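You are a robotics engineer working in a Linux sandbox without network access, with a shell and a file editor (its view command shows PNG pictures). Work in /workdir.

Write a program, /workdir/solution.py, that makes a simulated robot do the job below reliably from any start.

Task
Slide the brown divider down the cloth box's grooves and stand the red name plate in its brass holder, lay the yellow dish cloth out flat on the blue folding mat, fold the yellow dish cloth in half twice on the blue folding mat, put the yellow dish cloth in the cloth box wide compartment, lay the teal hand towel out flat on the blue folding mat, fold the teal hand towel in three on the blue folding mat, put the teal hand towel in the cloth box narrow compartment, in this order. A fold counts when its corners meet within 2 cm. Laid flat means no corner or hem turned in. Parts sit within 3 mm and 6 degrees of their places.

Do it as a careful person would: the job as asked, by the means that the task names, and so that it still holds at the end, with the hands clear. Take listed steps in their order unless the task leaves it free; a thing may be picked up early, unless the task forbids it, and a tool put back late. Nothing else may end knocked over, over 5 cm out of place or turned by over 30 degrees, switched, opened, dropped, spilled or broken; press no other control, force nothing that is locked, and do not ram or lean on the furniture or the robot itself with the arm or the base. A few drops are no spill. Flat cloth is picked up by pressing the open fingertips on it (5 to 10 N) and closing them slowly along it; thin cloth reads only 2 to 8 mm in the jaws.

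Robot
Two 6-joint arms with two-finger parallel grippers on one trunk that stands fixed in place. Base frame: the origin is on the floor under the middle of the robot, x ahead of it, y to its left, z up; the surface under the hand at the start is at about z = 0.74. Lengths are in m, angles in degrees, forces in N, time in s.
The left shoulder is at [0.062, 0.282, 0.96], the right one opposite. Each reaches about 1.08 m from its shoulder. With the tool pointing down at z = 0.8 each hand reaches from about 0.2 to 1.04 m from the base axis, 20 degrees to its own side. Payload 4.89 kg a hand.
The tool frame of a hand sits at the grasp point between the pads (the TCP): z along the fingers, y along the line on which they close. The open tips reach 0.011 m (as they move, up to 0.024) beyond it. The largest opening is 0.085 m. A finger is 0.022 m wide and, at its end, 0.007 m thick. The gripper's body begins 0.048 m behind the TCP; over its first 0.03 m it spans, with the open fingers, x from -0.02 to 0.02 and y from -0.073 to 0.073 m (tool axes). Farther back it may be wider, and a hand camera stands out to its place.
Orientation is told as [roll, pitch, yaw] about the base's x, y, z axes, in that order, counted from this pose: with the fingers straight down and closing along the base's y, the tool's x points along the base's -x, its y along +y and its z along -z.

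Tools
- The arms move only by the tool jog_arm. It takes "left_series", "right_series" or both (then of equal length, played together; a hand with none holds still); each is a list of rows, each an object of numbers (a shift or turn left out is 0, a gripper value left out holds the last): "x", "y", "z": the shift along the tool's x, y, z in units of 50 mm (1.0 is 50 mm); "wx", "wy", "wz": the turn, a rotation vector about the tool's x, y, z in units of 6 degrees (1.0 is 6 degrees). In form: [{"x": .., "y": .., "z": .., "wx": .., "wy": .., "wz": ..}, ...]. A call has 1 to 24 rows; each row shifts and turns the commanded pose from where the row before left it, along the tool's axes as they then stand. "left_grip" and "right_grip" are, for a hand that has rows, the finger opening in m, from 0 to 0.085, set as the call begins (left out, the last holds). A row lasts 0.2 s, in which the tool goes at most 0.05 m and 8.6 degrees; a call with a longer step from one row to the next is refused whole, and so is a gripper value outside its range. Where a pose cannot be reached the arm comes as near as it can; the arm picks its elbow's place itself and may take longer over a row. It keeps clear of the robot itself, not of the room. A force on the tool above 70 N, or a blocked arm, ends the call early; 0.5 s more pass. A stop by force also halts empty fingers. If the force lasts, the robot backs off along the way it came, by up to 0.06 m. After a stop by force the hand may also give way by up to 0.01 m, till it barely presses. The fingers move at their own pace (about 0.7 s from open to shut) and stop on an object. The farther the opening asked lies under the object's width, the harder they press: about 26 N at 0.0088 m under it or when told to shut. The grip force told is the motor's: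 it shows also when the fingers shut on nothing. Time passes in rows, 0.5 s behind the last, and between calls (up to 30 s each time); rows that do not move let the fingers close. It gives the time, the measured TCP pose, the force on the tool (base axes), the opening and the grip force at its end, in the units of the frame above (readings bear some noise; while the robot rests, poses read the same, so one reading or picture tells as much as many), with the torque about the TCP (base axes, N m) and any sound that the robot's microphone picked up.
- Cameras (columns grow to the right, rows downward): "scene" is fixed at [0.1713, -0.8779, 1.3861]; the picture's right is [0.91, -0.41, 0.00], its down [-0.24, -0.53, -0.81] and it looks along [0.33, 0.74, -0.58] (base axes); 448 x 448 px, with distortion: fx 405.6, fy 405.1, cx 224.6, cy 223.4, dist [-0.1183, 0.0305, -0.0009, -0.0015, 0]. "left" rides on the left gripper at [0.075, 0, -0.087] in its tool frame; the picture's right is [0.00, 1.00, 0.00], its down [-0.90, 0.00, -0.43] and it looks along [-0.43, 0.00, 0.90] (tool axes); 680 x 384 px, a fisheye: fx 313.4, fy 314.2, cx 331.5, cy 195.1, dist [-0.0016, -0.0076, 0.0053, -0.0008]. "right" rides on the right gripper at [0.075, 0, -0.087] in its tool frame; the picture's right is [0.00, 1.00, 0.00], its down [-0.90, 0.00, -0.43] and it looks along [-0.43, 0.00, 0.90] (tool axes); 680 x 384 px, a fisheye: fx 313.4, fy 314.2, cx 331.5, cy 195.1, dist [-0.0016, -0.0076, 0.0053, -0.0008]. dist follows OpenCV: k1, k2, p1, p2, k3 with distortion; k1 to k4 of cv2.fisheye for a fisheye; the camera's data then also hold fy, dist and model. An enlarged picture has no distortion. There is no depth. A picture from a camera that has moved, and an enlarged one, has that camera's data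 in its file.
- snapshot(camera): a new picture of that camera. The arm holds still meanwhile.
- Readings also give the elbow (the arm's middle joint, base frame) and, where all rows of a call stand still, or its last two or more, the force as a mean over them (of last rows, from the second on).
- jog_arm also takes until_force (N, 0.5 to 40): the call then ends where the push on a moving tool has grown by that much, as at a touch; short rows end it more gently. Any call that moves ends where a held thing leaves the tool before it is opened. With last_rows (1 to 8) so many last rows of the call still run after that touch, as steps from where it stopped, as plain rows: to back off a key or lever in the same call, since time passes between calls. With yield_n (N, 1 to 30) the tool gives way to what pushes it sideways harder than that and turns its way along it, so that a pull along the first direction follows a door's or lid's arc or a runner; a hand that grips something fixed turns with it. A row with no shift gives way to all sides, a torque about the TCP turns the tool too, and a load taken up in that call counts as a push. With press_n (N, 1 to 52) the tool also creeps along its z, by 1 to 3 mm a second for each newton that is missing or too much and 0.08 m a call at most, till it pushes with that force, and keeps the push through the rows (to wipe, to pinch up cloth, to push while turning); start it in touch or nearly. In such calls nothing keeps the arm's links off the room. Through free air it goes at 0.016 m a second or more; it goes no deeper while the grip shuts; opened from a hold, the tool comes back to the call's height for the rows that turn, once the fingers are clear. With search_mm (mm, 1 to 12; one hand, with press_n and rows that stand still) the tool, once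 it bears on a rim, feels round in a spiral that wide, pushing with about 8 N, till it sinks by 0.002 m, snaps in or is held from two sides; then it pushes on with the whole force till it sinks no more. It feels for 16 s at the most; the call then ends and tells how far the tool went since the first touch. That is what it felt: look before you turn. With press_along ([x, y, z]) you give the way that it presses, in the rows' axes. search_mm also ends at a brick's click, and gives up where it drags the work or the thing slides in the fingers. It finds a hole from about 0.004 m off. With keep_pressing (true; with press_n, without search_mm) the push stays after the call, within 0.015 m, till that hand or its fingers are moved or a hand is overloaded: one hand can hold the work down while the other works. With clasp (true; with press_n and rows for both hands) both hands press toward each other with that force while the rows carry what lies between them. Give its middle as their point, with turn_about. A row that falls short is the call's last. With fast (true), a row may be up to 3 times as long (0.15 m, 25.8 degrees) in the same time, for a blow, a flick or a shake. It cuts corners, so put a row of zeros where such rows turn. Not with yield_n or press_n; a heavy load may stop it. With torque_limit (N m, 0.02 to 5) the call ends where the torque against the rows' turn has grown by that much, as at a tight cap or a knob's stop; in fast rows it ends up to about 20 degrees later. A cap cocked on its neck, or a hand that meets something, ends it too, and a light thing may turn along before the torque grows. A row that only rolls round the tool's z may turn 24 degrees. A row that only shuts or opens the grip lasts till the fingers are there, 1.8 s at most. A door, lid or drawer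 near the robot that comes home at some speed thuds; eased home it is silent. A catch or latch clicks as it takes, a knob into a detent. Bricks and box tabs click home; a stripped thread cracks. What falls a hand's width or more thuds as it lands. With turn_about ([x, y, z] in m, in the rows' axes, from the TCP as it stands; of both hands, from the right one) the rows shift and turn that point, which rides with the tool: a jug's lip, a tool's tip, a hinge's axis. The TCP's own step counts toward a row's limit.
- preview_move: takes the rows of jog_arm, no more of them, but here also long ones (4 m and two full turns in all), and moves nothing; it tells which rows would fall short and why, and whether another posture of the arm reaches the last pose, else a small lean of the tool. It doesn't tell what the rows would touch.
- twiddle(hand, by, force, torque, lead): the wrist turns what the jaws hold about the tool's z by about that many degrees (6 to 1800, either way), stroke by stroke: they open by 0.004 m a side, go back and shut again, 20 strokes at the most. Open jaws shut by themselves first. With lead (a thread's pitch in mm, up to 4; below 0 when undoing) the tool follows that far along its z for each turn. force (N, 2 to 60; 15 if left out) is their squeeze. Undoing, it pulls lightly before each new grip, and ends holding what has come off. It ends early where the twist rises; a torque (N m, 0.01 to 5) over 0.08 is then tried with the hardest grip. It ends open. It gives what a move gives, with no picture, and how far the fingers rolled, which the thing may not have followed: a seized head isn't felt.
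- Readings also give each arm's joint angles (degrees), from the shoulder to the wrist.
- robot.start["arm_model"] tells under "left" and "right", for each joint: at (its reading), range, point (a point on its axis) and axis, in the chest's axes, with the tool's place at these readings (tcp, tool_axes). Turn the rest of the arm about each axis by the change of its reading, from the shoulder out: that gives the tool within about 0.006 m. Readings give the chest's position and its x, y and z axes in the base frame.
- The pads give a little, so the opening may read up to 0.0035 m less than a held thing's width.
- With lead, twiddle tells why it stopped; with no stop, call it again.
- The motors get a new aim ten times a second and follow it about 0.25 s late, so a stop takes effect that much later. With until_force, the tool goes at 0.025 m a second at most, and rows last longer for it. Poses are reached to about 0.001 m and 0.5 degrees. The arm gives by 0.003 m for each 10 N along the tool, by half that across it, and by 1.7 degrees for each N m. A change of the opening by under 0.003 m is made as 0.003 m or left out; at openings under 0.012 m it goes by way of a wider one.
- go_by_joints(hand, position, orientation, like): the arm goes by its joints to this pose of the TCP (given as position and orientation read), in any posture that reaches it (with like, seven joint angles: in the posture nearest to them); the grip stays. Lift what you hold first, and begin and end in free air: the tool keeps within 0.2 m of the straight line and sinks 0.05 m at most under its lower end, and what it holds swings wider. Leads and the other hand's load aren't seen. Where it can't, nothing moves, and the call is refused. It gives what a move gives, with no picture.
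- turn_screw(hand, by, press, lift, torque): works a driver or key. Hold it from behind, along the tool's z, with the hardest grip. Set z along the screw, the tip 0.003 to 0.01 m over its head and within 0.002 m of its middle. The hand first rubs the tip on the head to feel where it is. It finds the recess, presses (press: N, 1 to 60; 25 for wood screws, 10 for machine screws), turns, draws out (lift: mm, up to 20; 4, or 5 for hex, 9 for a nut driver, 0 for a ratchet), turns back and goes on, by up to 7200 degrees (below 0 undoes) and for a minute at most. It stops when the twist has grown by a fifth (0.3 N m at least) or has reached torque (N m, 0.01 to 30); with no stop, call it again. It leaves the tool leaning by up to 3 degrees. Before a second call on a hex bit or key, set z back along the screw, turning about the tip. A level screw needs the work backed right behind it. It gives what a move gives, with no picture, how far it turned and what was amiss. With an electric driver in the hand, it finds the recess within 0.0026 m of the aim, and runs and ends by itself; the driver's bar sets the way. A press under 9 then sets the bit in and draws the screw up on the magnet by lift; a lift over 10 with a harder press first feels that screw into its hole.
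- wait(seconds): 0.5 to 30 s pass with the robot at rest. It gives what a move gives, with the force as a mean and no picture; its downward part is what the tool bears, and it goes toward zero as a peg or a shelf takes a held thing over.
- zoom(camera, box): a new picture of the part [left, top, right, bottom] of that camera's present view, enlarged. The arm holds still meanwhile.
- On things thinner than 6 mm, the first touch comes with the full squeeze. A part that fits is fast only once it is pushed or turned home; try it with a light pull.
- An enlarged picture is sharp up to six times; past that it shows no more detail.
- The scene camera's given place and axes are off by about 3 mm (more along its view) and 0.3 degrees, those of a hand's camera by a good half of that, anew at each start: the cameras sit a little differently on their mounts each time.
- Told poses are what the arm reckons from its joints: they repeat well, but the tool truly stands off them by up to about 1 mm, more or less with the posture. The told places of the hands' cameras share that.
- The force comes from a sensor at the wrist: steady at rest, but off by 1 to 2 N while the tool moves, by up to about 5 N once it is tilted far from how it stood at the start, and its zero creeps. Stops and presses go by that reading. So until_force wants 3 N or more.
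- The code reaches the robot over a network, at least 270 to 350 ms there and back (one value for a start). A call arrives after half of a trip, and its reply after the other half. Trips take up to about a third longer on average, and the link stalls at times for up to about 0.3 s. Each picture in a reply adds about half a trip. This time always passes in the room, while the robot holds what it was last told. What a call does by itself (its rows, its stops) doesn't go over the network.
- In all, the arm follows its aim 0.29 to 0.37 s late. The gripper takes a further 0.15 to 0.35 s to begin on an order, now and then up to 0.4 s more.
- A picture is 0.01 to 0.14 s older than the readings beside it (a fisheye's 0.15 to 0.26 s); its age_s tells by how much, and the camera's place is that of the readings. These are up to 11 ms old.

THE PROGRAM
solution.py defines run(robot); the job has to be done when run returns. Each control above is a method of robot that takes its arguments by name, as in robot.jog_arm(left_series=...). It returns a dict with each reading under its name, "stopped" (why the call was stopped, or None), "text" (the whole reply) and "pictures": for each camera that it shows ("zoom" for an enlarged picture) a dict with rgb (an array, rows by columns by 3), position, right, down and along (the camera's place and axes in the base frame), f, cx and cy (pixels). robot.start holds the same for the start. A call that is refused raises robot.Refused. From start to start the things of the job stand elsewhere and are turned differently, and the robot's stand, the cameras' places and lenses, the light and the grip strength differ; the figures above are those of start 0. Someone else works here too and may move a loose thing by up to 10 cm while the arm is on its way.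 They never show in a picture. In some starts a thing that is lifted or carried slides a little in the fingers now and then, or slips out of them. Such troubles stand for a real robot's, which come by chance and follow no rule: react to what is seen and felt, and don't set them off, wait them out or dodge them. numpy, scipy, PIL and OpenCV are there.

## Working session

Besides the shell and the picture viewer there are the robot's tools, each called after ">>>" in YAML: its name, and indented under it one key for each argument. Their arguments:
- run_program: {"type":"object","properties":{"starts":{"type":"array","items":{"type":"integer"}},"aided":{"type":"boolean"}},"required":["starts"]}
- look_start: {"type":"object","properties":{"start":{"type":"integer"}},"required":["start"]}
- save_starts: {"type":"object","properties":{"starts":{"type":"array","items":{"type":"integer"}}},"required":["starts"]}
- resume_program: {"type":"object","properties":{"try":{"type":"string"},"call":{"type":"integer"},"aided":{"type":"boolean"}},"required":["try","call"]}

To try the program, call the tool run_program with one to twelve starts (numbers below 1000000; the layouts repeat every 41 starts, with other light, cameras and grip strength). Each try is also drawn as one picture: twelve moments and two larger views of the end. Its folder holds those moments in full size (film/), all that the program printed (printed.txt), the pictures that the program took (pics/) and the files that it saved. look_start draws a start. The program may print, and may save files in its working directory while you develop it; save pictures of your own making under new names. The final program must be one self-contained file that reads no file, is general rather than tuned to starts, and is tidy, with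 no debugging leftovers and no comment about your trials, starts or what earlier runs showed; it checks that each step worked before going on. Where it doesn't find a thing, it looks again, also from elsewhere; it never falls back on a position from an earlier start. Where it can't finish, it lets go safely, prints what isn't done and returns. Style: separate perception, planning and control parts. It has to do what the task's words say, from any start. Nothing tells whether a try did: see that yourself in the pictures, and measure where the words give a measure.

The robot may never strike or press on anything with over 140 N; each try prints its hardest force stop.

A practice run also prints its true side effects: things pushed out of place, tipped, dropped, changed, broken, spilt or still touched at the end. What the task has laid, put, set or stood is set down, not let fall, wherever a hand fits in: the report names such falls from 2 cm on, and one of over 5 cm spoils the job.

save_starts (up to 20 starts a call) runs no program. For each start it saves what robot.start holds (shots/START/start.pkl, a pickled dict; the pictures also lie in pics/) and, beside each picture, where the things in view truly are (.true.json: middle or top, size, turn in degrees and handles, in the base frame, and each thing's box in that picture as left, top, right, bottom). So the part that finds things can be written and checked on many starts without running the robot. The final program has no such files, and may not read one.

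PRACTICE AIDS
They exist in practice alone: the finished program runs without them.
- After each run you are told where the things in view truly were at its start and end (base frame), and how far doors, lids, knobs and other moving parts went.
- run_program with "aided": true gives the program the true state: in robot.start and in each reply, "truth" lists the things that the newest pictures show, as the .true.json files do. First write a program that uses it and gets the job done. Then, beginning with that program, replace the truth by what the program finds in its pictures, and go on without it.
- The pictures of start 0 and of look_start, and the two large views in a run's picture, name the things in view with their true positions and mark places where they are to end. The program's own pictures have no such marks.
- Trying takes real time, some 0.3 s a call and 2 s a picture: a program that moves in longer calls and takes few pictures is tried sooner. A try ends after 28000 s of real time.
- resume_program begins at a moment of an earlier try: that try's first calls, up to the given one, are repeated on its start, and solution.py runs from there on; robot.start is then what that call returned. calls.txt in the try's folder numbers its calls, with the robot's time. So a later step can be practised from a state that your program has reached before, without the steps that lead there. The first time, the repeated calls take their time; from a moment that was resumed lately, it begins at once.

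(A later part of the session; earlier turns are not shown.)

```bash
cd /workdir && cat > dev/mont.py <<'E'
import sys,cv2,numpy as np
def mont(ims,cols,out,w=None,labels=None):
    ims=[cv2.imread(i) if isinstance(i,str) else i for i in ims]
    if w: ims=[cv2.resize(i,(w,int(i.shape[0]*w/i.shape[1])),interpolation=cv2.INTER_AREA) for i in ims]
    H=max(i.shape[0] for i in ims);W=max(i.shape[1] for i in ims)
    rows=(len(ims)+cols-1)//cols
    M=np.zeros((rows*H,cols*W,3),np.uint8)
    for k,i in enumerate(ims):
        r,c=divmod(k,cols);M[r*H:r*H+i.shape[0],c*W:c*W+i.shape[1]]=i
        if labels: cv2.putText(M,str(labels[k]),(c*W+4,r*H+14),0,0.45,(255,0,255),1,cv2.LINE_AA)
    cv2.imwrite(out,M)
if __name__=='__main__':
    fs=sys.argv[4:]
    mont(fs,int(sys.argv[2]),sys.argv[1],int(sys.argv[3]),[('/'.join(f.split('/')[-3:])).replace('pics/','')[-34:] for f in fs])
E
python3 dev/mont.py /tmp/m.png 4 450 $(for s in 2 3 4 5 6 9 11 14 17 20 28 32; do echo shots/$s/pics/000_right.png shots/$s/pics/000_left.png; done)
python3 dev/mont.py /tmp/m2.png 4 400 $(for s in 2 3 4 5 6 9 11 14 17 20 28 32; do echo shots/$s/pics/000_scene.png; done)
```

```text
(no output)
```

View /tmp/m.png

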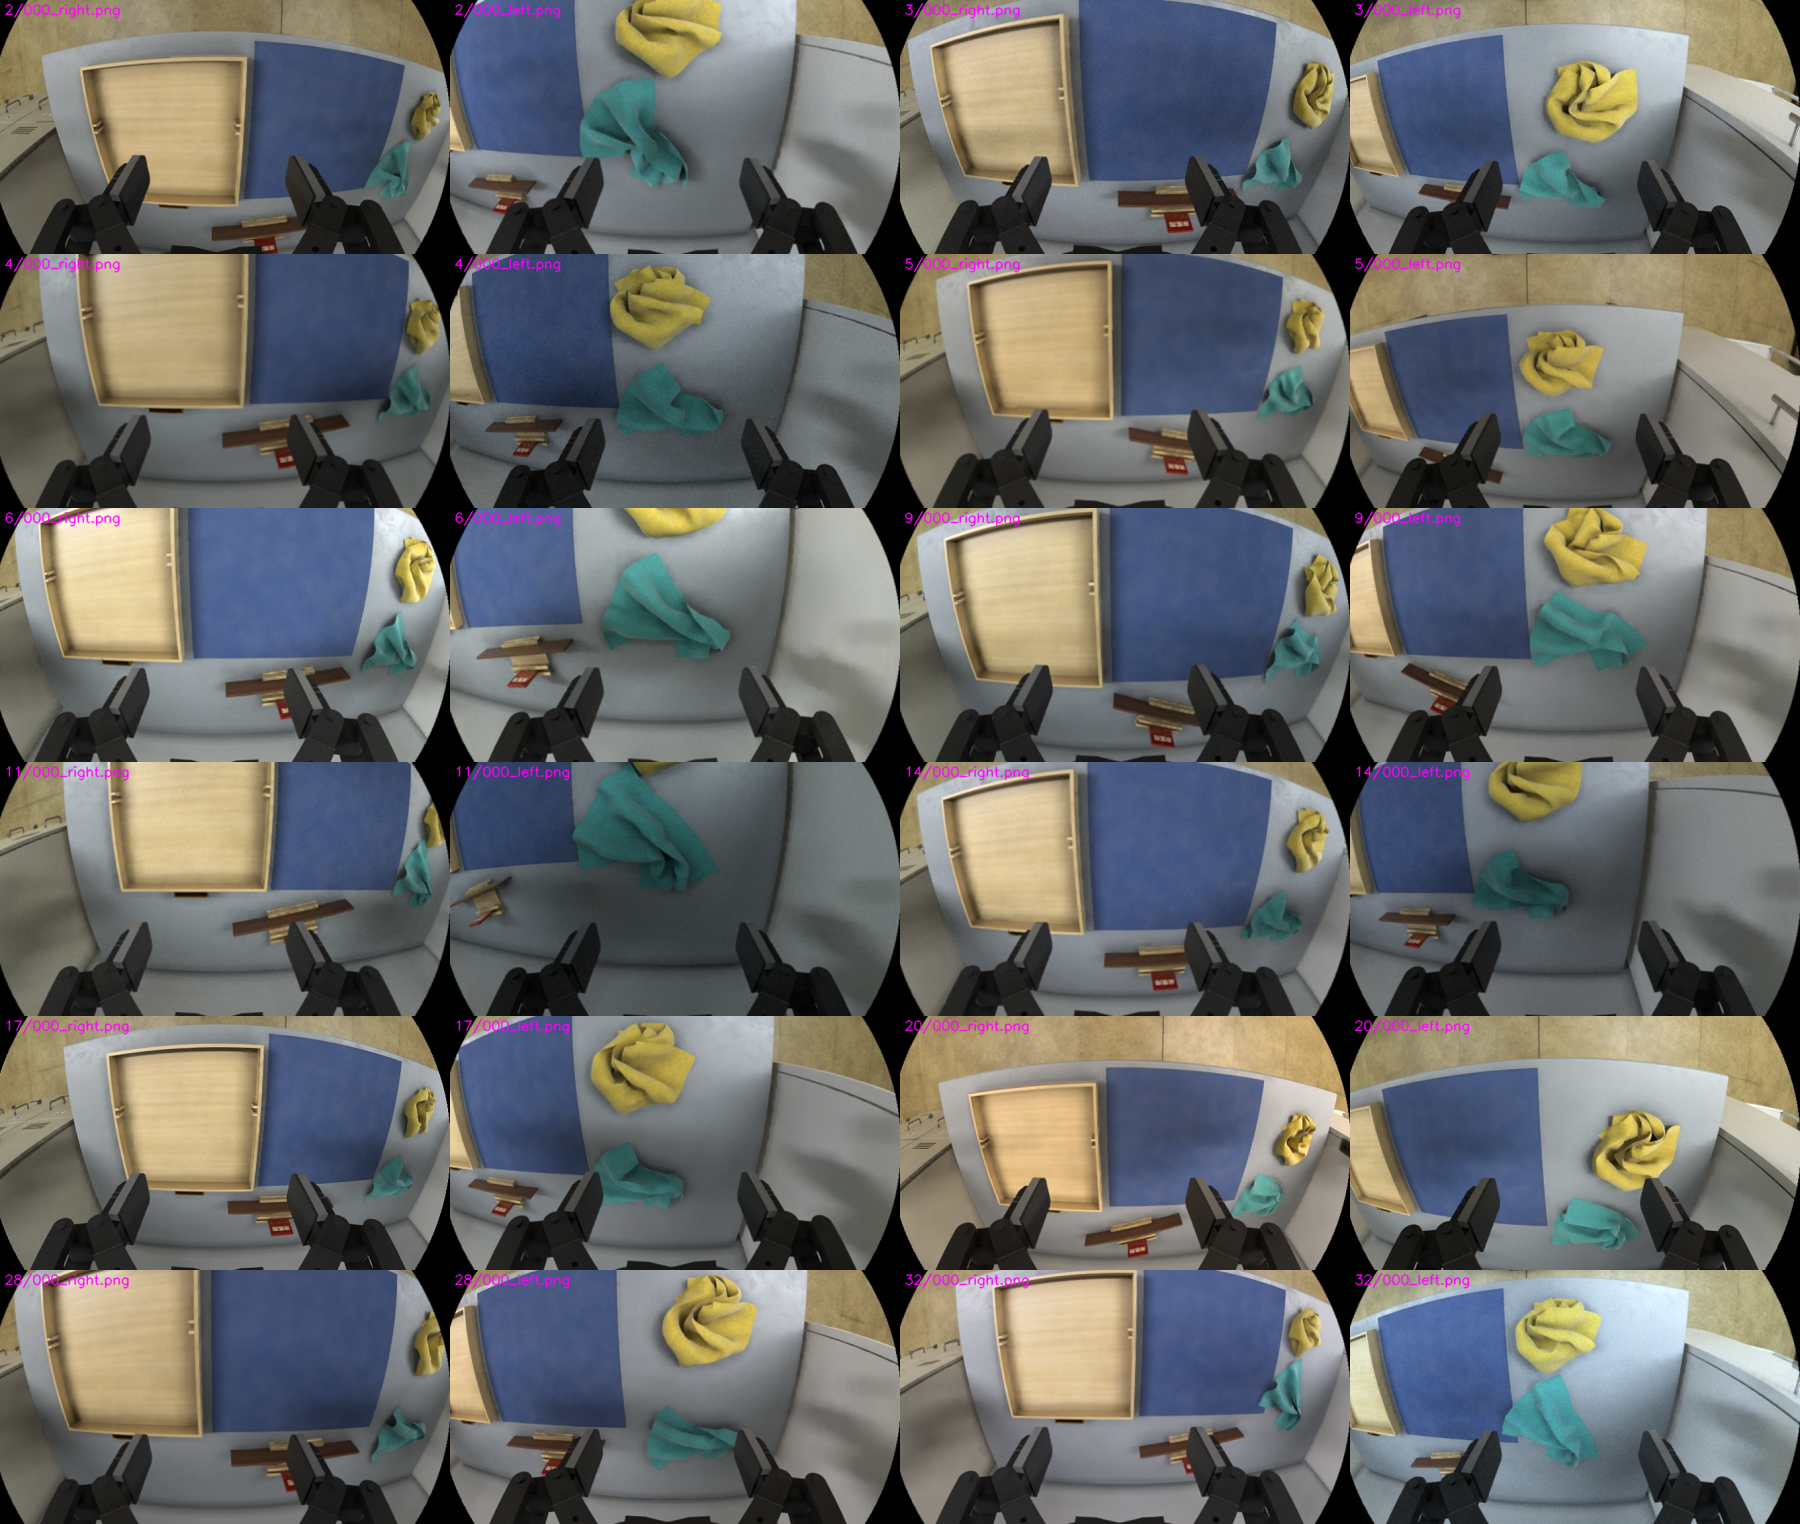

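View /tmp/m2.png

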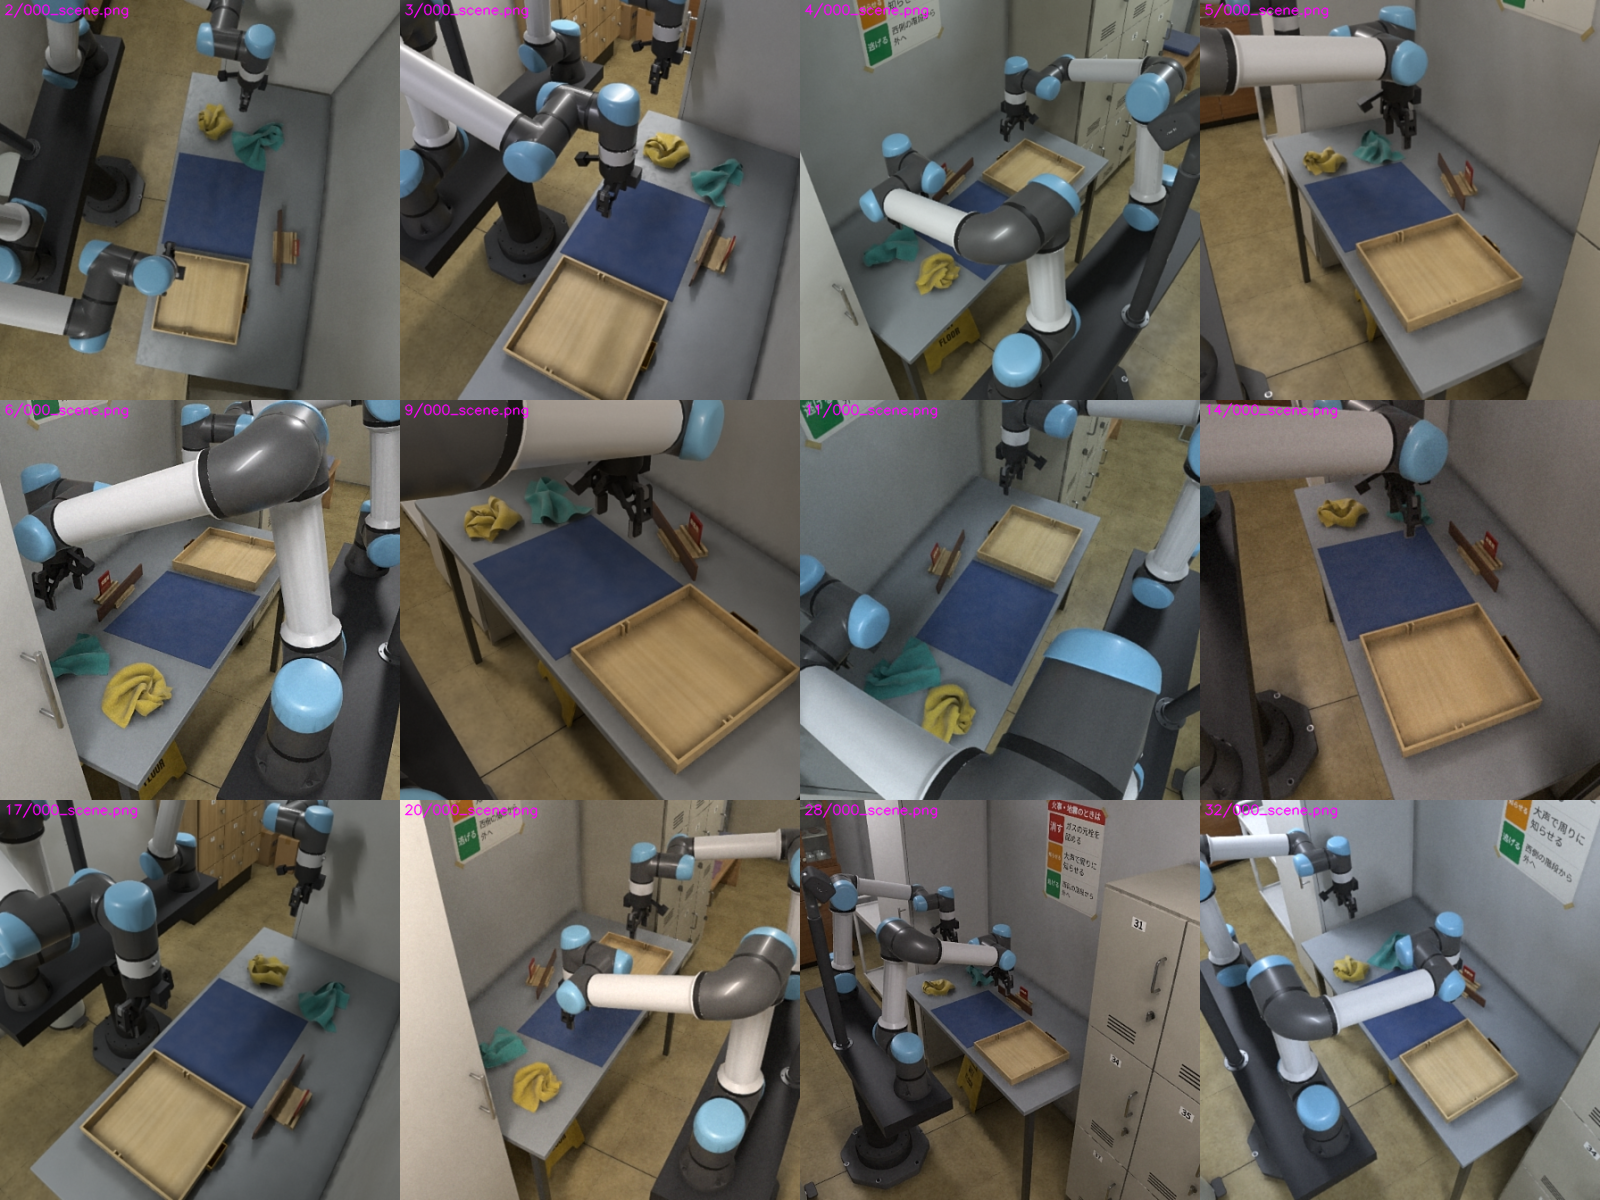

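```bash
cd /workdir && cat > dev/base.py <<'E'
import time
import numpy as np
import cv2
from scipy.spatial.transform import Rotation as Rot, Slerp

R0 = np.diag([-1.0, 1.0, -1.0])

def orient(roll=0.0, pitch=0.0, yaw=0.0):
    return Rot.from_euler('xyz', [roll, pitch, yaw], degrees=True).as_matrix() @ R0

class Arms:
    def __init__(self, robot):
        self.robot = robot
        self.last = robot.start
        self.t0=time.time()
    def pose(self, h):
        return np.array(self.last[h + '_position'], float), orient(*self.last[h + '_orientation'])
    def rows(self, h, path):
        p, R = self.pose(h)
        out = []
        for q, S in path:
            d = R.T @ (q - p) / 0.05
            w = np.degrees(Rot.from_matrix(R.T @ S).as_rotvec()) / 6
            out.append(dict(zip(('x','y','z','wx','wy','wz'), map(float, [*d, *w]))))
            p, R = q, S
        return out
    def move(self, goals, speed=0.2, grip={}, hold=0, **kw):
        n = 1
        st = {}
        for h,(q,S) in goals.items():
            p,R = self.pose(h)
            if S is None: S=R
            q=np.array(q,float)
            st[h]=(p,R,q,S)
            n=max(n,int(np.ceil(np.linalg.norm(q-p)/(speed*0.2))),int(np.ceil(np.degrees(Rot.from_matrix(R.T@S).magnitude())/8)))
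        paths={}
        for h,(p,R,q,S) in st.items():
            sl=Slerp([0,1],Rot.from_matrix([R,S]))
            paths[h]=[(p+(q-p)*t,sl(t).as_matrix()) for t in list(np.arange(1,n+1)/n)+[1.0]*hold]
        return self.play(paths,grip,**kw)
    def play(self,paths,grip={},**kw):
        n=len(next(iter(paths.values())))
        for k in range(0,n,24):
            a={h+'_series':self.rows(h,paths[h][k:k+24]) for h in paths}
            a.update({h+'_grip':g for h,g in grip.items()})
            t=time.time();c=self.last['clock']
            self.last=self.robot.jog_arm(**a,**kw)
            print('jog',len(a[next(iter(paths))+'_series']),'real %.1f sim %.1f'%(time.time()-t,self.last['clock']-c),self.last['stopped'],list(self.last.get('pictures',{})),*[(h,self.last[h+'_position'],self.last[h+'_orientation'],self.last[h+'_ft_force'],self.last[h+'_opening']) for h in paths])
            if self.last['stopped']: break
        return self.last
    def snap(self,cam):
        t=time.time()
        r=self.robot.snapshot(camera=cam)
        print('snap',cam,'real %.1f'%(time.time()-t),r.get('clock'))
        return r
E
cat > dev/e1.py <<'E'
def run(robot):
    A=Arms(robot)
    r=A.move({'right':([0.56,-0.38,1.0],orient(0,25,0)),'left':([0.62,0.28,1.0],orient(0,25,0))})
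    print(r['text']); print(r.keys())
    r=A.snap('right'); print(r['text']); print(r.keys()); print(r.get('truth'))
    A.snap('left')
    A.move({'right':([0.75,-0.38,0.85],orient(0,15,0))})
    A.snap('right')
    t=time.time()
    r=robot.zoom(camera='right',box=[230,90,430,290]);print('zoom',time.time()-t); print(r['text']); print({k:(v if k!='rgb' else v.shape) for k,v in r['pictures']['zoom'].items()})
    A.move({'right':([0.72,-0.36,0.83],orient(0,0,90))})
    A.snap('right')
    r=robot.zoom(camera='right',box=[230,90,430,290])
    A.move({'right':([0.50,-0.22,0.83],orient(0,0,90))})
    A.snap('right')
    r=robot.zoom(camera='right',box=[230,90,430,290])
    A.move({'right':([0.50,-0.22,0.9],orient(0,0,90))})
    A.move({'right':([0.77,-0.10,0.88],orient(0,0,82))})
    A.snap('right')
    r=robot.zoom(camera='right',box=[230,50,430,250])
    A.snap('scene')
E
cat dev/base.py dev/e1.py > solution.py
```

```text
(no output)
```

>>> run_program:
  starts: [0]
  aided: true

```text
start 0: the program ran to its end; ended at 19 s after 17 calls; force stops 0; side effects: none; picture: runs/005_start0/film.png
truly, at the start (base frame, m): brown divider middle [0.751, -0.1, 0.768], turned -98.0 degrees; red name plate middle [0.81, -0.108, 0.781], turned -98.0 degrees; yellow dish cloth middle [0.49, 0.266, 0.76], its own corners [[0.451, 0.293, 0.741], [0.48, 0.198, 0.747], [0.558, 0.242, 0.741], [0.505, 0.369, 0.741]], 23% lying open; blue folding mat top [0.52, -0.03, 0.742], turned -90.0 degrees; cloth box wide compartment top [0.587, -0.38, 0.746], turned -90.0 degrees; teal hand towel middle [0.691, 0.291, 0.754], its own corners [[0.685, 0.426, 0.741], [0.767, 0.296, 0.741], [0.752, 0.17, 0.747], [0.609, 0.3, 0.741]], 43% lying open; cloth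 box narrow compartment top [0.433, -0.38, 0.746], turned -90.0 degrees; cloth box middle [0.535, -0.38, 0.758], turned -90.0 degrees; slotted rest middle [0.781, -0.104, 0.749], turned -98.0 degrees
truly, at the end (base frame, m): brown divider middle [0.751, -0.1, 0.768], turned -98.0 degrees; red name plate middle [0.81, -0.108, 0.781], turned -98.0 degrees; yellow dish cloth middle [0.49, 0.266, 0.76], its own corners [[0.451, 0.293, 0.741], [0.48, 0.198, 0.747], [0.558, 0.242, 0.741], [0.505, 0.369, 0.741]], 23% lying open; blue folding mat top [0.52, -0.03, 0.742], turned -90.0 degrees; cloth box wide compartment top [0.587, -0.38, 0.746], turned -90.0 degrees; teal hand towel middle [0.691, 0.291, 0.754], its own corners [[0.685, 0.426, 0.741], [0.767, 0.296, 0.741], [0.752, 0.17, 0.747], [0.609, 0.3, 0.741]], 43% lying open; cloth box narrow compartment top [0.433, -0.38, 0.746], turned -90.0 degrees; slotted rest middle [0.781, -0.104, 0.749], turned -98.0 degrees; cloth box middle [0.535, -0.38, 0.758], turned -90.0 degrees
.768], 'size': [0.282, 0.006, 0.045], 'yaw': -98.0, 'tilt': 0, 'foot_top_z': [0.746, 0.791]}, {'name': 'red name plate', 'centre': [0.81, -0.108, 0.781], 'size': [0.06, 0.006, 0.07], 'yaw': -98.0, 'tilt': 0, 'foot_top_z': [0.746, 0.816]}, {'name': 'yellow dish cloth', 'centre': [0.49, 0.266, 0.76], 'corners': [[0.421, 0.26, 0.764], [0.522, 0.184, 0.746], [0.564, 0.331, 0.743], [0.505, 0.369, 0.741]], 'top_z': 0.797, 'own_corners': [[0.451, 0.293, 0.741], [0.48, 0.198, 0.747], [0.558, 0.242, 0.741], [0.505, 0.369, 0.741]], 'lies_open': 0.23}, {'name': 'blue folding mat', 'top': [0.52, -0.03, 0.742], 'size': [0.37, 0.35], 'yaw': -90.0}, {'name': 'cloth box wide compartment', 'top': [0.587, -0.38, 0.746], 'size': [0.28, 0.179], 'yaw': -90.0},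 {'name': 'teal hand towel', 'centre': [0.691, 0.291, 0.754], 'corners': [[0.627, 0.211, 0.741], [0.752, 0.17, 0.747], [0.734, 0.39, 0.741], [0.685, 0.426, 0.741]], 'top_z': 0.788, 'own_corners': [[0.685, 0.426, 0.741], [0.767, 0.296, 0.741], [0.752, 0.17, 0.747], [0.609, 0.3, 0.741]], 'lies_open': 0.43}, {'name': 'cloth box narrow compartment', 'top': [0.433, -0.38, 0.746], 'size': [0.28, 0.113], 'yaw': -90.0}, {'name': 'cloth box', 'centre': [0.535, -0.38, 0.758], 'size': [0.296, 0.327, 0.036], 'yaw': -90.0, 'tilt': 0, 'foot_top_z': [0.74, 0.776]}, {'name': 'slotted rest', 'centre': [0.781, -0.104, 0.749], 'size': [0.12, 0.09, 0.018], 'yaw': -98.0, 'tilt': 0, 'foot_top_z': [0.74, 0.758]}]
snap left real 1.7 None
jog 7 real 1.3 sim 3.3 None [] ('right', [0.7495, -0.3806, 0.8499], [0.0, 15.4, 0.0], [1.0, -0.1, -0.2], 0.0851)
snap right real 1.5 None
zoom 1.6447865962982178
3.15 times; it has an f, cx and cy of its own
{'position': array([ 0.7012, -0.3804,  0.9551]), 'right': array([ 4.e-04,  1.e+00, -9.e-04]), 'down': array([ 9.843e-01, -2.000e-04,  1.763e-01]), 'along': array([ 0.1763, -0.001 , -0.9843]), 'f': 987.7, 'cx': 345.4, 'cy': 358.4, 'age_s': 0.177, 'rgb': (680, 680, 3)}
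jog 12 real 2.1 sim 4.3 None [] ('right', [0.7201, -0.36, 0.8303], [-0.4, 0.1, 89.9], [0.0, 0.1, 0.1], 0.0851)
snap right real 1.4 None
jog 7 real 1.5 sim 3.5 None [] ('right', [0.4994, -0.2205, 0.8302], [-0.2, 0.0, 89.9], [-0.5, -0.5, 0.1], 0.0851)
snap right real 1.7 None
jog 2 real 0.7 sim 2.3 None [] ('right', [0.5005, -0.2196, 0.8993], [0.3, 0.1, 89.9], [-0.2, -0.1, 0.0], 0.0851)
jog 8 real 1.4 sim 2.6 None [] ('right', [0.7693, -0.0985, 0.8796], [0.2, 0.0, 82.3], [-0.1, -0.4, 0.3], 0.0851)
snap right real 1.6 None
snap scene real 1.0 None
```

```bash
cd /workdir; ls runs/005_start0 runs/005_start0/pics; cut -c1-400 runs/005_start0/printed.txt | head -40; cat runs/005_start0/calls.txt | cut -c1-200; python3 dev/mont.py /tmp/m.png 3 640 runs/005_start0/pics/*.png
```

```text
runs/005_start0:
calls.txt
film
film.png
pics
printed.txt
solution.py

runs/005_start0/pics:
000_left.json
000_left.png
000_right.json
000_right.png
000_scene.json
000_scene.png
002_right.json
002_right.png
003_left.json
003_left.png
005_right.json
005_right.png
007_zoom.json
007_zoom.png
009_right.json
009_right.png
010_zoom.json
010_zoom.png
013_right.json
013_right.png
014_zoom.json
014_zoom.png
017_right.json
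017_right.png
019_zoom.json
019_zoom.png
020_scene.json
020_scene.png
jog 4 real 1.0 sim 1.7 None [] ('right', [0.56, -0.3797, 0.9993], [0.2, 24.9, 0.1], [1.2, -0.3, -0.4], 0.0851) ('left', [0.6201, 0.2797, 1.0003], [0.1, 24.9, 0.1], [0.6, 1.9, -1.5], 0.0851)
clock: 1.7
left_position: [0.6201, 0.2797, 1.0003]
left_orientation: [0.1, 24.9, 0.1]
left_ft_force: [0.6, 1.9, -1.5]
left_ft_torque: [-0.27, 0.15, 0.1]
left_opening: 0.0851
left_grasp_force: 0.1
left_joint angles: [0.6, 26.3, 0.0, 75.3, 76.7, 89.8, 0.6]
left_elbow: [0.2481, 0.4108, 1.3409]
right_position: [0.56, -0.3797, 0.9993]
right_orientation: [0.2, 24.9, 0.1]
right_ft_force: [1.2, -0.3, -0.4]
right_ft_torque: [0.01, 0.17, -0.01]
right_opening: 0.0851
right_grasp_force: 0.1
right_joint angles: [-9.1, 16.4, 0.0, 89.4, 81.1, 93.6, -8.3]
right_elbow: [0.18, -0.4319, 1.3679]
left joints allow a turn about the tool's z of: [170.0, -170.0]
right joints allow a turn about the tool's z of: [180.0, -160.0]
chest position: [0.0003, -0.0002, 0.9601]
chest axes: [[1.0, -0.0001, -0.0002], [0.0001, 1.0, 0.0001], [0.0002, -0.0001, 1.0]]
dict_keys(['stopped', 'text', 'clock', 'left_position', 'left_orientation', 'left_ft_force', 'left_ft_torque', 'left_opening', 'left_grasp_force', 'left_joint angles', 'left_elbow', 'right_position', 'right_orientation', 'right_ft_force', 'right_ft_torque', 'right_opening', 'right_grasp_force', 'right_joint angles', 'right_elbow', "left joints allow a turn about the tool's z of", "right joints all
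snap right real 1.6 None
taken
dict_keys(['stopped', 'text', 'taken', 'truth', 'pictures'])
[{'name': 'brown divider', 'centre': [0.751, -0.1, 0.768], 'size': [0.282, 0.006, 0.045], 'yaw': -98.0, 'tilt': 0, 'foot_top_z': [0.746, 0.791]}, {'name': 'red name plate', 'centre': [0.81, -0.108, 0.781], 'size': [0.06, 0.006, 0.07], 'yaw': -98.0, 'tilt': 0, 'foot_top_z': [0.746, 0.816]}, {'name': 'yellow dish cloth', 'centre': [0.49, 0.266, 0.76], 'corners': [[0.421, 0.26, 0.764], [0.522, 0.184,
snap left real 1.7 None
jog 7 real 1.3 sim 3.3 None [] ('right', [0.7495, -0.3806, 0.8499], [0.0, 15.4, 0.0], [1.0, -0.1, -0.2], 0.0851)
snap right real 1.5 None
zoom 1.6447865962982178
3.15 times; it has an f, cx and cy of its own
{'position': array([ 0.7012, -0.3804,  0.9551]), 'right': array([ 4.e-04,  1.e+00, -9.e-04]), 'down': array([ 9.843e-01, -2.000e-04,  1.763e-01]), 'along': array([ 0.1763, -0.001 , -0.9843]), 'f': 987.7, 'cx': 345.4, 'cy': 358.4, 'age_s': 0.177, 'rgb': (680, 680, 3)}
jog 12 real 2.1 sim 4.3 None [] ('right', [0.7201, -0.36, 0.8303], [-0.4, 0.1, 89.9], [0.0, 0.1, 0.1], 0.0851)
snap right real 1.4 None
jog 7 real 1.5 sim 3.5 None [] ('right', [0.4994, -0.2205, 0.8302], [-0.2, 0.0, 89.9], [-0.5, -0.5, 0.1], 0.0851)
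snap right real 1.7 None
jog 2 real 0.7 sim 2.3 None [] ('right', [0.5005, -0.2196, 0.8993], [0.3, 0.1, 89.9], [-0.2, -0.1, 0.0], 0.0851)
jog 8 real 1.4 sim 2.6 None [] ('right', [0.7693, -0.0985, 0.8796], [0.2, 0.0, 82.3], [-0.1, -0.4, 0.3], 0.0851)
snap right real 1.6 None
1 1.7 s jog_arm
2 2.0 s snapshot
3 2.5 s snapshot
4 5.0 s jog_arm
5 5.3 s snapshot
6 5.8 s zoom
7 9.3 s jog_arm
8 9.6 s snapshot
9 10.1 s zoom
10 12.8 s jog_arm
11 13.1 s snapshot
12 13.5 s zoom
13 15.1 s jog_arm
14 17.7 s jog_arm
15 18.0 s snapshot
16 18.4 s zoom
17 18.9 s snapshot
```

View /tmp/m.png

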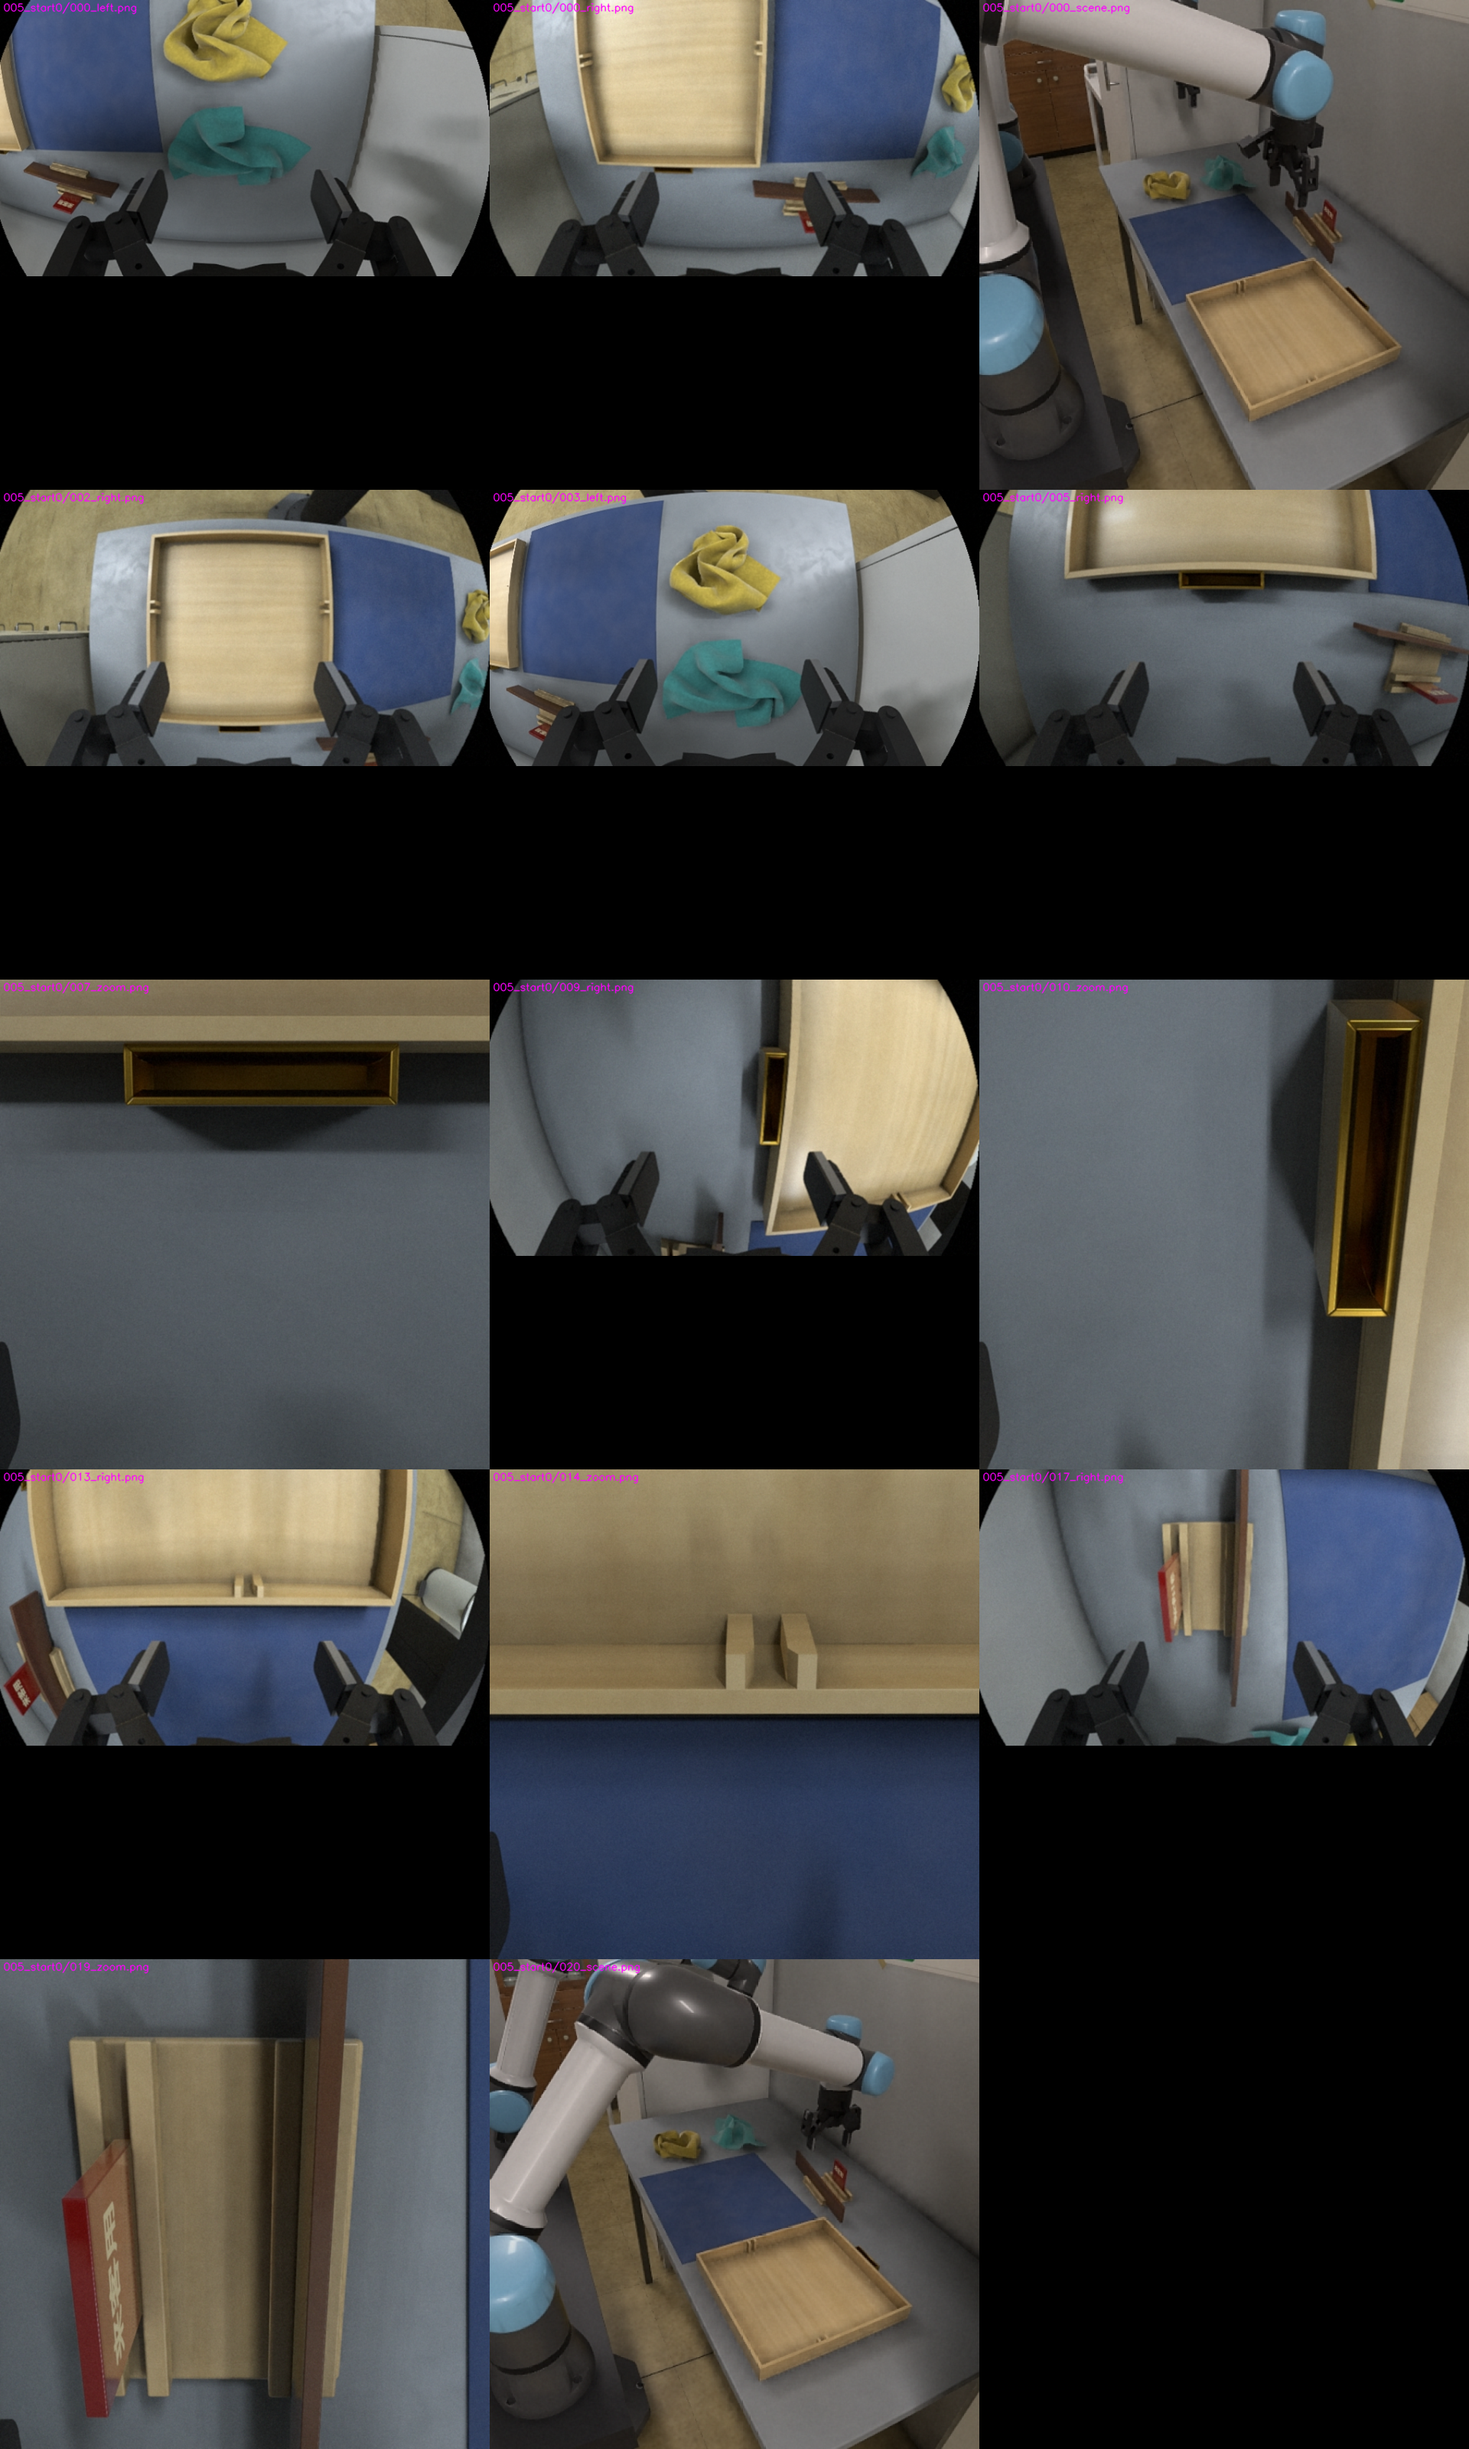

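```bash
cd /workdir && cat > dev/e2.py <<'E'
def tr(r,name):
    for t in r.get('truth',[]):
        if t['name'].startswith(name): return {k:v for k,v in t.items() if k in('own_corners','lies_open','top_z')}
def run(robot):
    A=Arms(robot)
    c=np.array([0.503,0.345])
    A.move({'left':([*c,0.80],orient(0,0,-90)),'right':([0.5,-0.30,1.0],orient(0,0,90))},grip={'left':0.04})
    A.snap('left')
    r=A.move({'left':([*c,0.75],orient(0,0,-90))},speed=0.025,until_force=5)
    print(r['text'])
    p,R=A.pose('left')
    r=A.play({'left':[(p,R)]*8},grip={'left':0.0},press_n=6)
    print(r['text']);print(tr(r,'yellow'))
    A.snap('left')
    r=A.move({'left':([0.5,0.28,1.22],orient(0,0,-90))})
    print(tr(r,'yellow'))
    r=A.move({'left':([0.52,0.1,1.22],orient(0,0,-90)),'right':([0.52,-0.2,0.95],orient(0,-65,90))})
    print(tr(r,'yellow'))
    r=A.snap('right');print(tr(r,'yellow'))
    A.snap('left')
    A.snap('scene')
    r=A.move({'left':([0.52,-0.2,1.22],orient(0,0,-90)),'right':([0.52,-0.5,1.0],orient(0,0,90))})
    print(tr(r,'yellow'))
    r=A.move({'left':([0.52,0.15,0.79],orient(0,0,-90))},speed=0.15)
    print(tr(r,'yellow'))
    p,R=A.pose('left')
    r=A.play({'left':[(p,R)]*4},grip={'left':0.04})
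    r=A.move({'left':([0.52,0.15,0.9],orient(0,0,-90))})
    r=A.move({'left':([0.56,0.0,1.05],orient(0,25,0))})
    r=A.snap('left');print(tr(r,'yellow'))
E
cat dev/base.py dev/e2.py > solution.py
```

```text
(no output)
```

>>> run_program:
  starts: [0]
  aided: true

```text
start 0: the program ran to its end; ended at 34 s after 16 calls; force stops 0; side effects: none; picture: runs/006_start0/film.png
truly, at the start (base frame, m): brown divider middle [0.751, -0.1, 0.768], turned -98.0 degrees; red name plate middle [0.81, -0.108, 0.781], turned -98.0 degrees; yellow dish cloth middle [0.49, 0.266, 0.76], its own corners [[0.451, 0.293, 0.741], [0.48, 0.198, 0.747], [0.558, 0.242, 0.741], [0.505, 0.369, 0.741]], 23% lying open; blue folding mat top [0.52, -0.03, 0.742], turned -90.0 degrees; cloth box wide compartment top [0.587, -0.38, 0.746], turned -90.0 degrees; teal hand towel middle [0.691, 0.291, 0.754], its own corners [[0.685, 0.426, 0.741], [0.767, 0.296, 0.741], [0.752, 0.17, 0.747], [0.609, 0.3, 0.741]], 43% lying open; cloth box narrow compartment top [0.433, -0.38, 0.746], turned -90.0 degrees; cloth box middle [0.535, -0.38, 0.758], turned -90.0 degrees; slotted rest middle [0.781, -0.104, 0.749], turned -98.0 degrees
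truly, at the end (base frame, m): brown divider middle [0.751, -0.1, 0.768], turned -98.0 degrees; red name plate middle [0.81, -0.108, 0.781], turned -98.0 degrees; yellow dish cloth middle [0.528, -0.017, 0.755], its own corners [[0.54, -0.004, 0.743], [0.56, -0.162, 0.747], [0.509, -0.023, 0.743], [0.527, 0.161, 0.743]], 39% lying open; blue folding mat top [0.52, -0.03, 0.742], turned -90.0 degrees; cloth box wide compartment top [0.587, -0.38, 0.746], turned -90.0 degrees; teal hand towel middle [0.691, 0.291, 0.754], its own corners [[0.685, 0.426, 0.741], [0.767, 0.296, 0.741], [0.752, 0.17, 0.747], [0.609, 0.3, 0.741]], 43% lying open; cloth box narrow compartment top [0.433, -0.38, 0.746], turned -90.0 degrees; cloth box middle [0.535, -0.38, 0.758], turned -90.0 degrees; slotted rest middle [0.781, -0.104, 0.749], turned -98.0 degrees; number thirty-four staff locker door middle [0.543, -0.901, 0.877], turned to 0.0 degrees (shut 0.0, open 92.0)
truly, parts that move: number thirty-four staff locker door turns from 0 (shut) to 92 (open) degrees: 0 at the start, 0 to 0 on the way, 0 at the end
.3, -0.6, 0.9]
right_mean force: [0.27, -0.46, 0.69]
right_ft_torque: [0.06, 0.04, 0.02]
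right_opening: 0.0851
right_grasp_force: 0.0
right_joint angles: [-1.8, -4.0, 0.0, 115.2, 111.3, 90.0, -91.7]
right_elbow: [0.0299, -0.412, 1.3839]
left joints allow a turn about the tool's z of: [70.0, -270.0]
chest position: [-0.0001, -0.0002, 0.9601]
chest axes: [[1.0, 0.0, 0.0001], [0.0, 1.0, 0.0001], [-0.0001, -0.0001, 1.0]]
{'top_z': 0.795, 'own_corners': [[0.451, 0.293, 0.741], [0.48, 0.198, 0.747], [0.558, 0.241, 0.741], [0.499, 0.371, 0.741]], 'lies_open': 0.22}
snap left real 1.7 None
jog 12 real 7.0 sim 3.9 None [] ('left', [0.5014, 0.2793, 1.2164], [-0.4, 0.0, -90.4], [0.0, 0.4, -0.6], 0.0015)
{'top_z': 1.202, 'own_corners': [[0.47, 0.28, 0.972], [0.546, 0.215, 0.844], [0.458, 0.273, 0.943], [0.489, 0.29, 1.176]], 'lies_open': 0.18}
jog 9 real 4.9 sim 2.8 None [] ('left', [0.5208, 0.0997, 1.2192], [0.0, 0.0, -89.9], [-0.2, 0.4, -0.4], 0.0015) ('right', [0.5201, -0.2003, 0.95], [-0.1, -64.9, 89.9], [1.9, -0.2, -0.6], 0.0851)
{'top_z': 1.205, 'own_corners': [[0.515, 0.104, 0.972], [0.572, 0.019, 0.851], [0.5, 0.072, 0.943], [0.509, 0.11, 1.178]], 'lies_open': 0.17}
snap right real 2.0 None
{'top_z': 1.205, 'own_corners': [[0.522, 0.119, 0.976], [0.559, 0.057, 0.844], [0.508, 0.088, 0.941], [0.509, 0.11, 1.179]], 'lies_open': 0.15}
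snap left real 1.9 None
snap scene real 1.2 None
jog 9 real 4.4 sim 4.3 None [] ('left', [0.5191, -0.1824, 1.2189], [0.2, 0.1, -90.0], [-0.1, 0.4, 0.1], 0.0015) ('right', [0.5212, -0.5002, 0.9999], [0.2, -0.3, 90.2], [-0.3, 0.3, 0.4], 0.0851)
{'top_z': 1.204, 'own_corners': [[0.518, -0.161, 0.975], [0.559, -0.236, 0.845], [0.502, -0.187, 0.941], [0.508, -0.172, 1.179]], 'lies_open': 0.16}
jog 19 real 8.2 sim 4.9 None [] ('left', [0.5198, 0.1501, 0.7891], [0.1, 0.0, -90.0], [0.2, 0.1, 0.2], 0.0015)
{'top_z': 0.785, 'own_corners': [[0.539, -0.003, 0.743], [0.561, -0.162, 0.748], [0.509, -0.024, 0.743], [0.524, 0.161, 0.743]], 'lies_open': 0.38}
jog 4 real 3.0 sim 2.4 None [] ('left', [0.5198, 0.1502, 0.789], [0.1, 0.0, -90.0], [0.0, 0.0, 0.2], 0.0407)
jog 3 real 0.9 sim 1.6 None [] ('left', [0.5199, 0.15, 0.8999], [0.2, 0.0, -90.0], [-0.3, 0.4, -0.1], 0.0407)
jog 12 real 1.7 sim 3.4 None [] ('left', [0.561, 0.0002, 1.0508], [0.0, 25.2, 0.1], [0.6, 1.9, -1.8], 0.0407)
snap left real 1.9 None
{'top_z': 0.782, 'own_corners': [[0.54, -0.004, 0.743], [0.56, -0.162, 0.747], [0.509, -0.023, 0.743], [0.527, 0.161, 0.743]], 'lies_open': 0.39}
```

```bash
cd /workdir; grep -v '^right\|^chest' runs/006_start0/printed.txt | cut -c1-300 | head -32;  python3 dev/mont.py /tmp/m.png 2 680 $(ls runs/006_start0/pics/*.png | grep -v '000_\|scene')
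```

```text
jog 12 real 1.9 sim 3.3 None [] ('left', [0.5028, 0.3452, 0.7998], [0.1, -0.2, -89.9], [0.0, 0.2, 0.3], 0.04) ('right', [0.4996, -0.2997, 0.9999], [-0.1, 0.0, 90.0], [0.3, -0.1, 0.7], 0.0851)
snap left real 1.7 None
jog 10 real 2.4 sim 3.2 stopped in row 10 (left hand): the force on the tool changed by as much as was asked; the commanded pose now lies on the row's line, as far along as the tool got [] ('left', [0.5034, 0.3453, 0.7644], [-0.1, 0.1, -89.9], [-0.8, 0.1, 2.3], 0.04)
clock: 6.5
left_position: [0.5034, 0.3453, 0.7644]
left_orientation: [-0.1, 0.1, -89.9]
left_ft_force: [-0.8, 0.1, 2.3]
left_ft_torque: [-0.05, -0.06, -0.01]
left_opening: 0.04
left_grasp_force: 0.0
left_joint angles: [-7.7, 21.1, 0.0, 132.1, 153.2, 90.1, -97.5]
left_elbow: [0.2118, 0.4329, 1.3571]
left joints allow a turn about the tool's z of: [70.0, -270.0]
stopped in row 10 (left hand): the force on the tool changed by as much as was asked; the commanded pose now lies on the row's line, as far along as the tool got
jog 8 real 5.8 sim 3.2 None [] ('left', [0.5033, 0.3452, 0.7661], [0.1, 0.0, -89.9], [0.6, -1.0, 7.6], 0.0015)
clock: 9.7
left_position: [0.5033, 0.3452, 0.7661]
left_orientation: [0.1, 0.0, -89.9]
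left_ft_force: [0.6, -1.0, 7.6]
left_mean force: [0.35, -0.69, 6.62]
left_ft_torque: [-0.06, -0.04, -0.01]
left_opening: 0.0015
left_grasp_force: 25.7
left_joint angles: [-7.8, 20.8, 0.0, 132.2, 153.1, 90.0, -97.6]
left_elbow: [0.2111, 0.433, 1.3571]
left joints allow a turn about the tool's z of: [70.0, -270.0]
{'top_z': 0.795, 'own_corners': [[0.451, 0.293, 0.741], [0.48, 0.198, 0.747], [0.558, 0.241, 0.741], [0.499, 0.371, 0.741]], 'lies_open': 0.22}
snap left real 1.7 None
jog 12 real 7.0 sim 3.9 None [] ('left', [0.5014, 0.2793, 1.2164], [-0.4, 0.0, -90.4], [0.0, 0.4, -0.6], 0.0015)
{'top_z': 1.202, 'own_corners': [[0.47, 0.28, 0.972], [0.546, 0.215, 0.844], [0.458, 0.273, 0.943], [0.489, 0.29, 1.176]], 'lies_open': 0.18}
jog 9 real 4.9 sim 2.8 None [] ('left', [0.5208, 0.0997, 1.2192], [0.0, 0.0, -89.9], [-0.2, 0.4, -0.4], 0.0015) ('right', [0.5201, -0.2003, 0.95], [-0.1, -64.9, 89.9], [1.9, -0.2, -0.6], 0.0851)
{'top_z': 1.205, 'own_corners': [[0.515, 0.104, 0.972], [0.572, 0.019, 0.851], [0.5, 0.072, 0.943], [0.509, 0.11, 1.178]], 'lies_open': 0.17}
```

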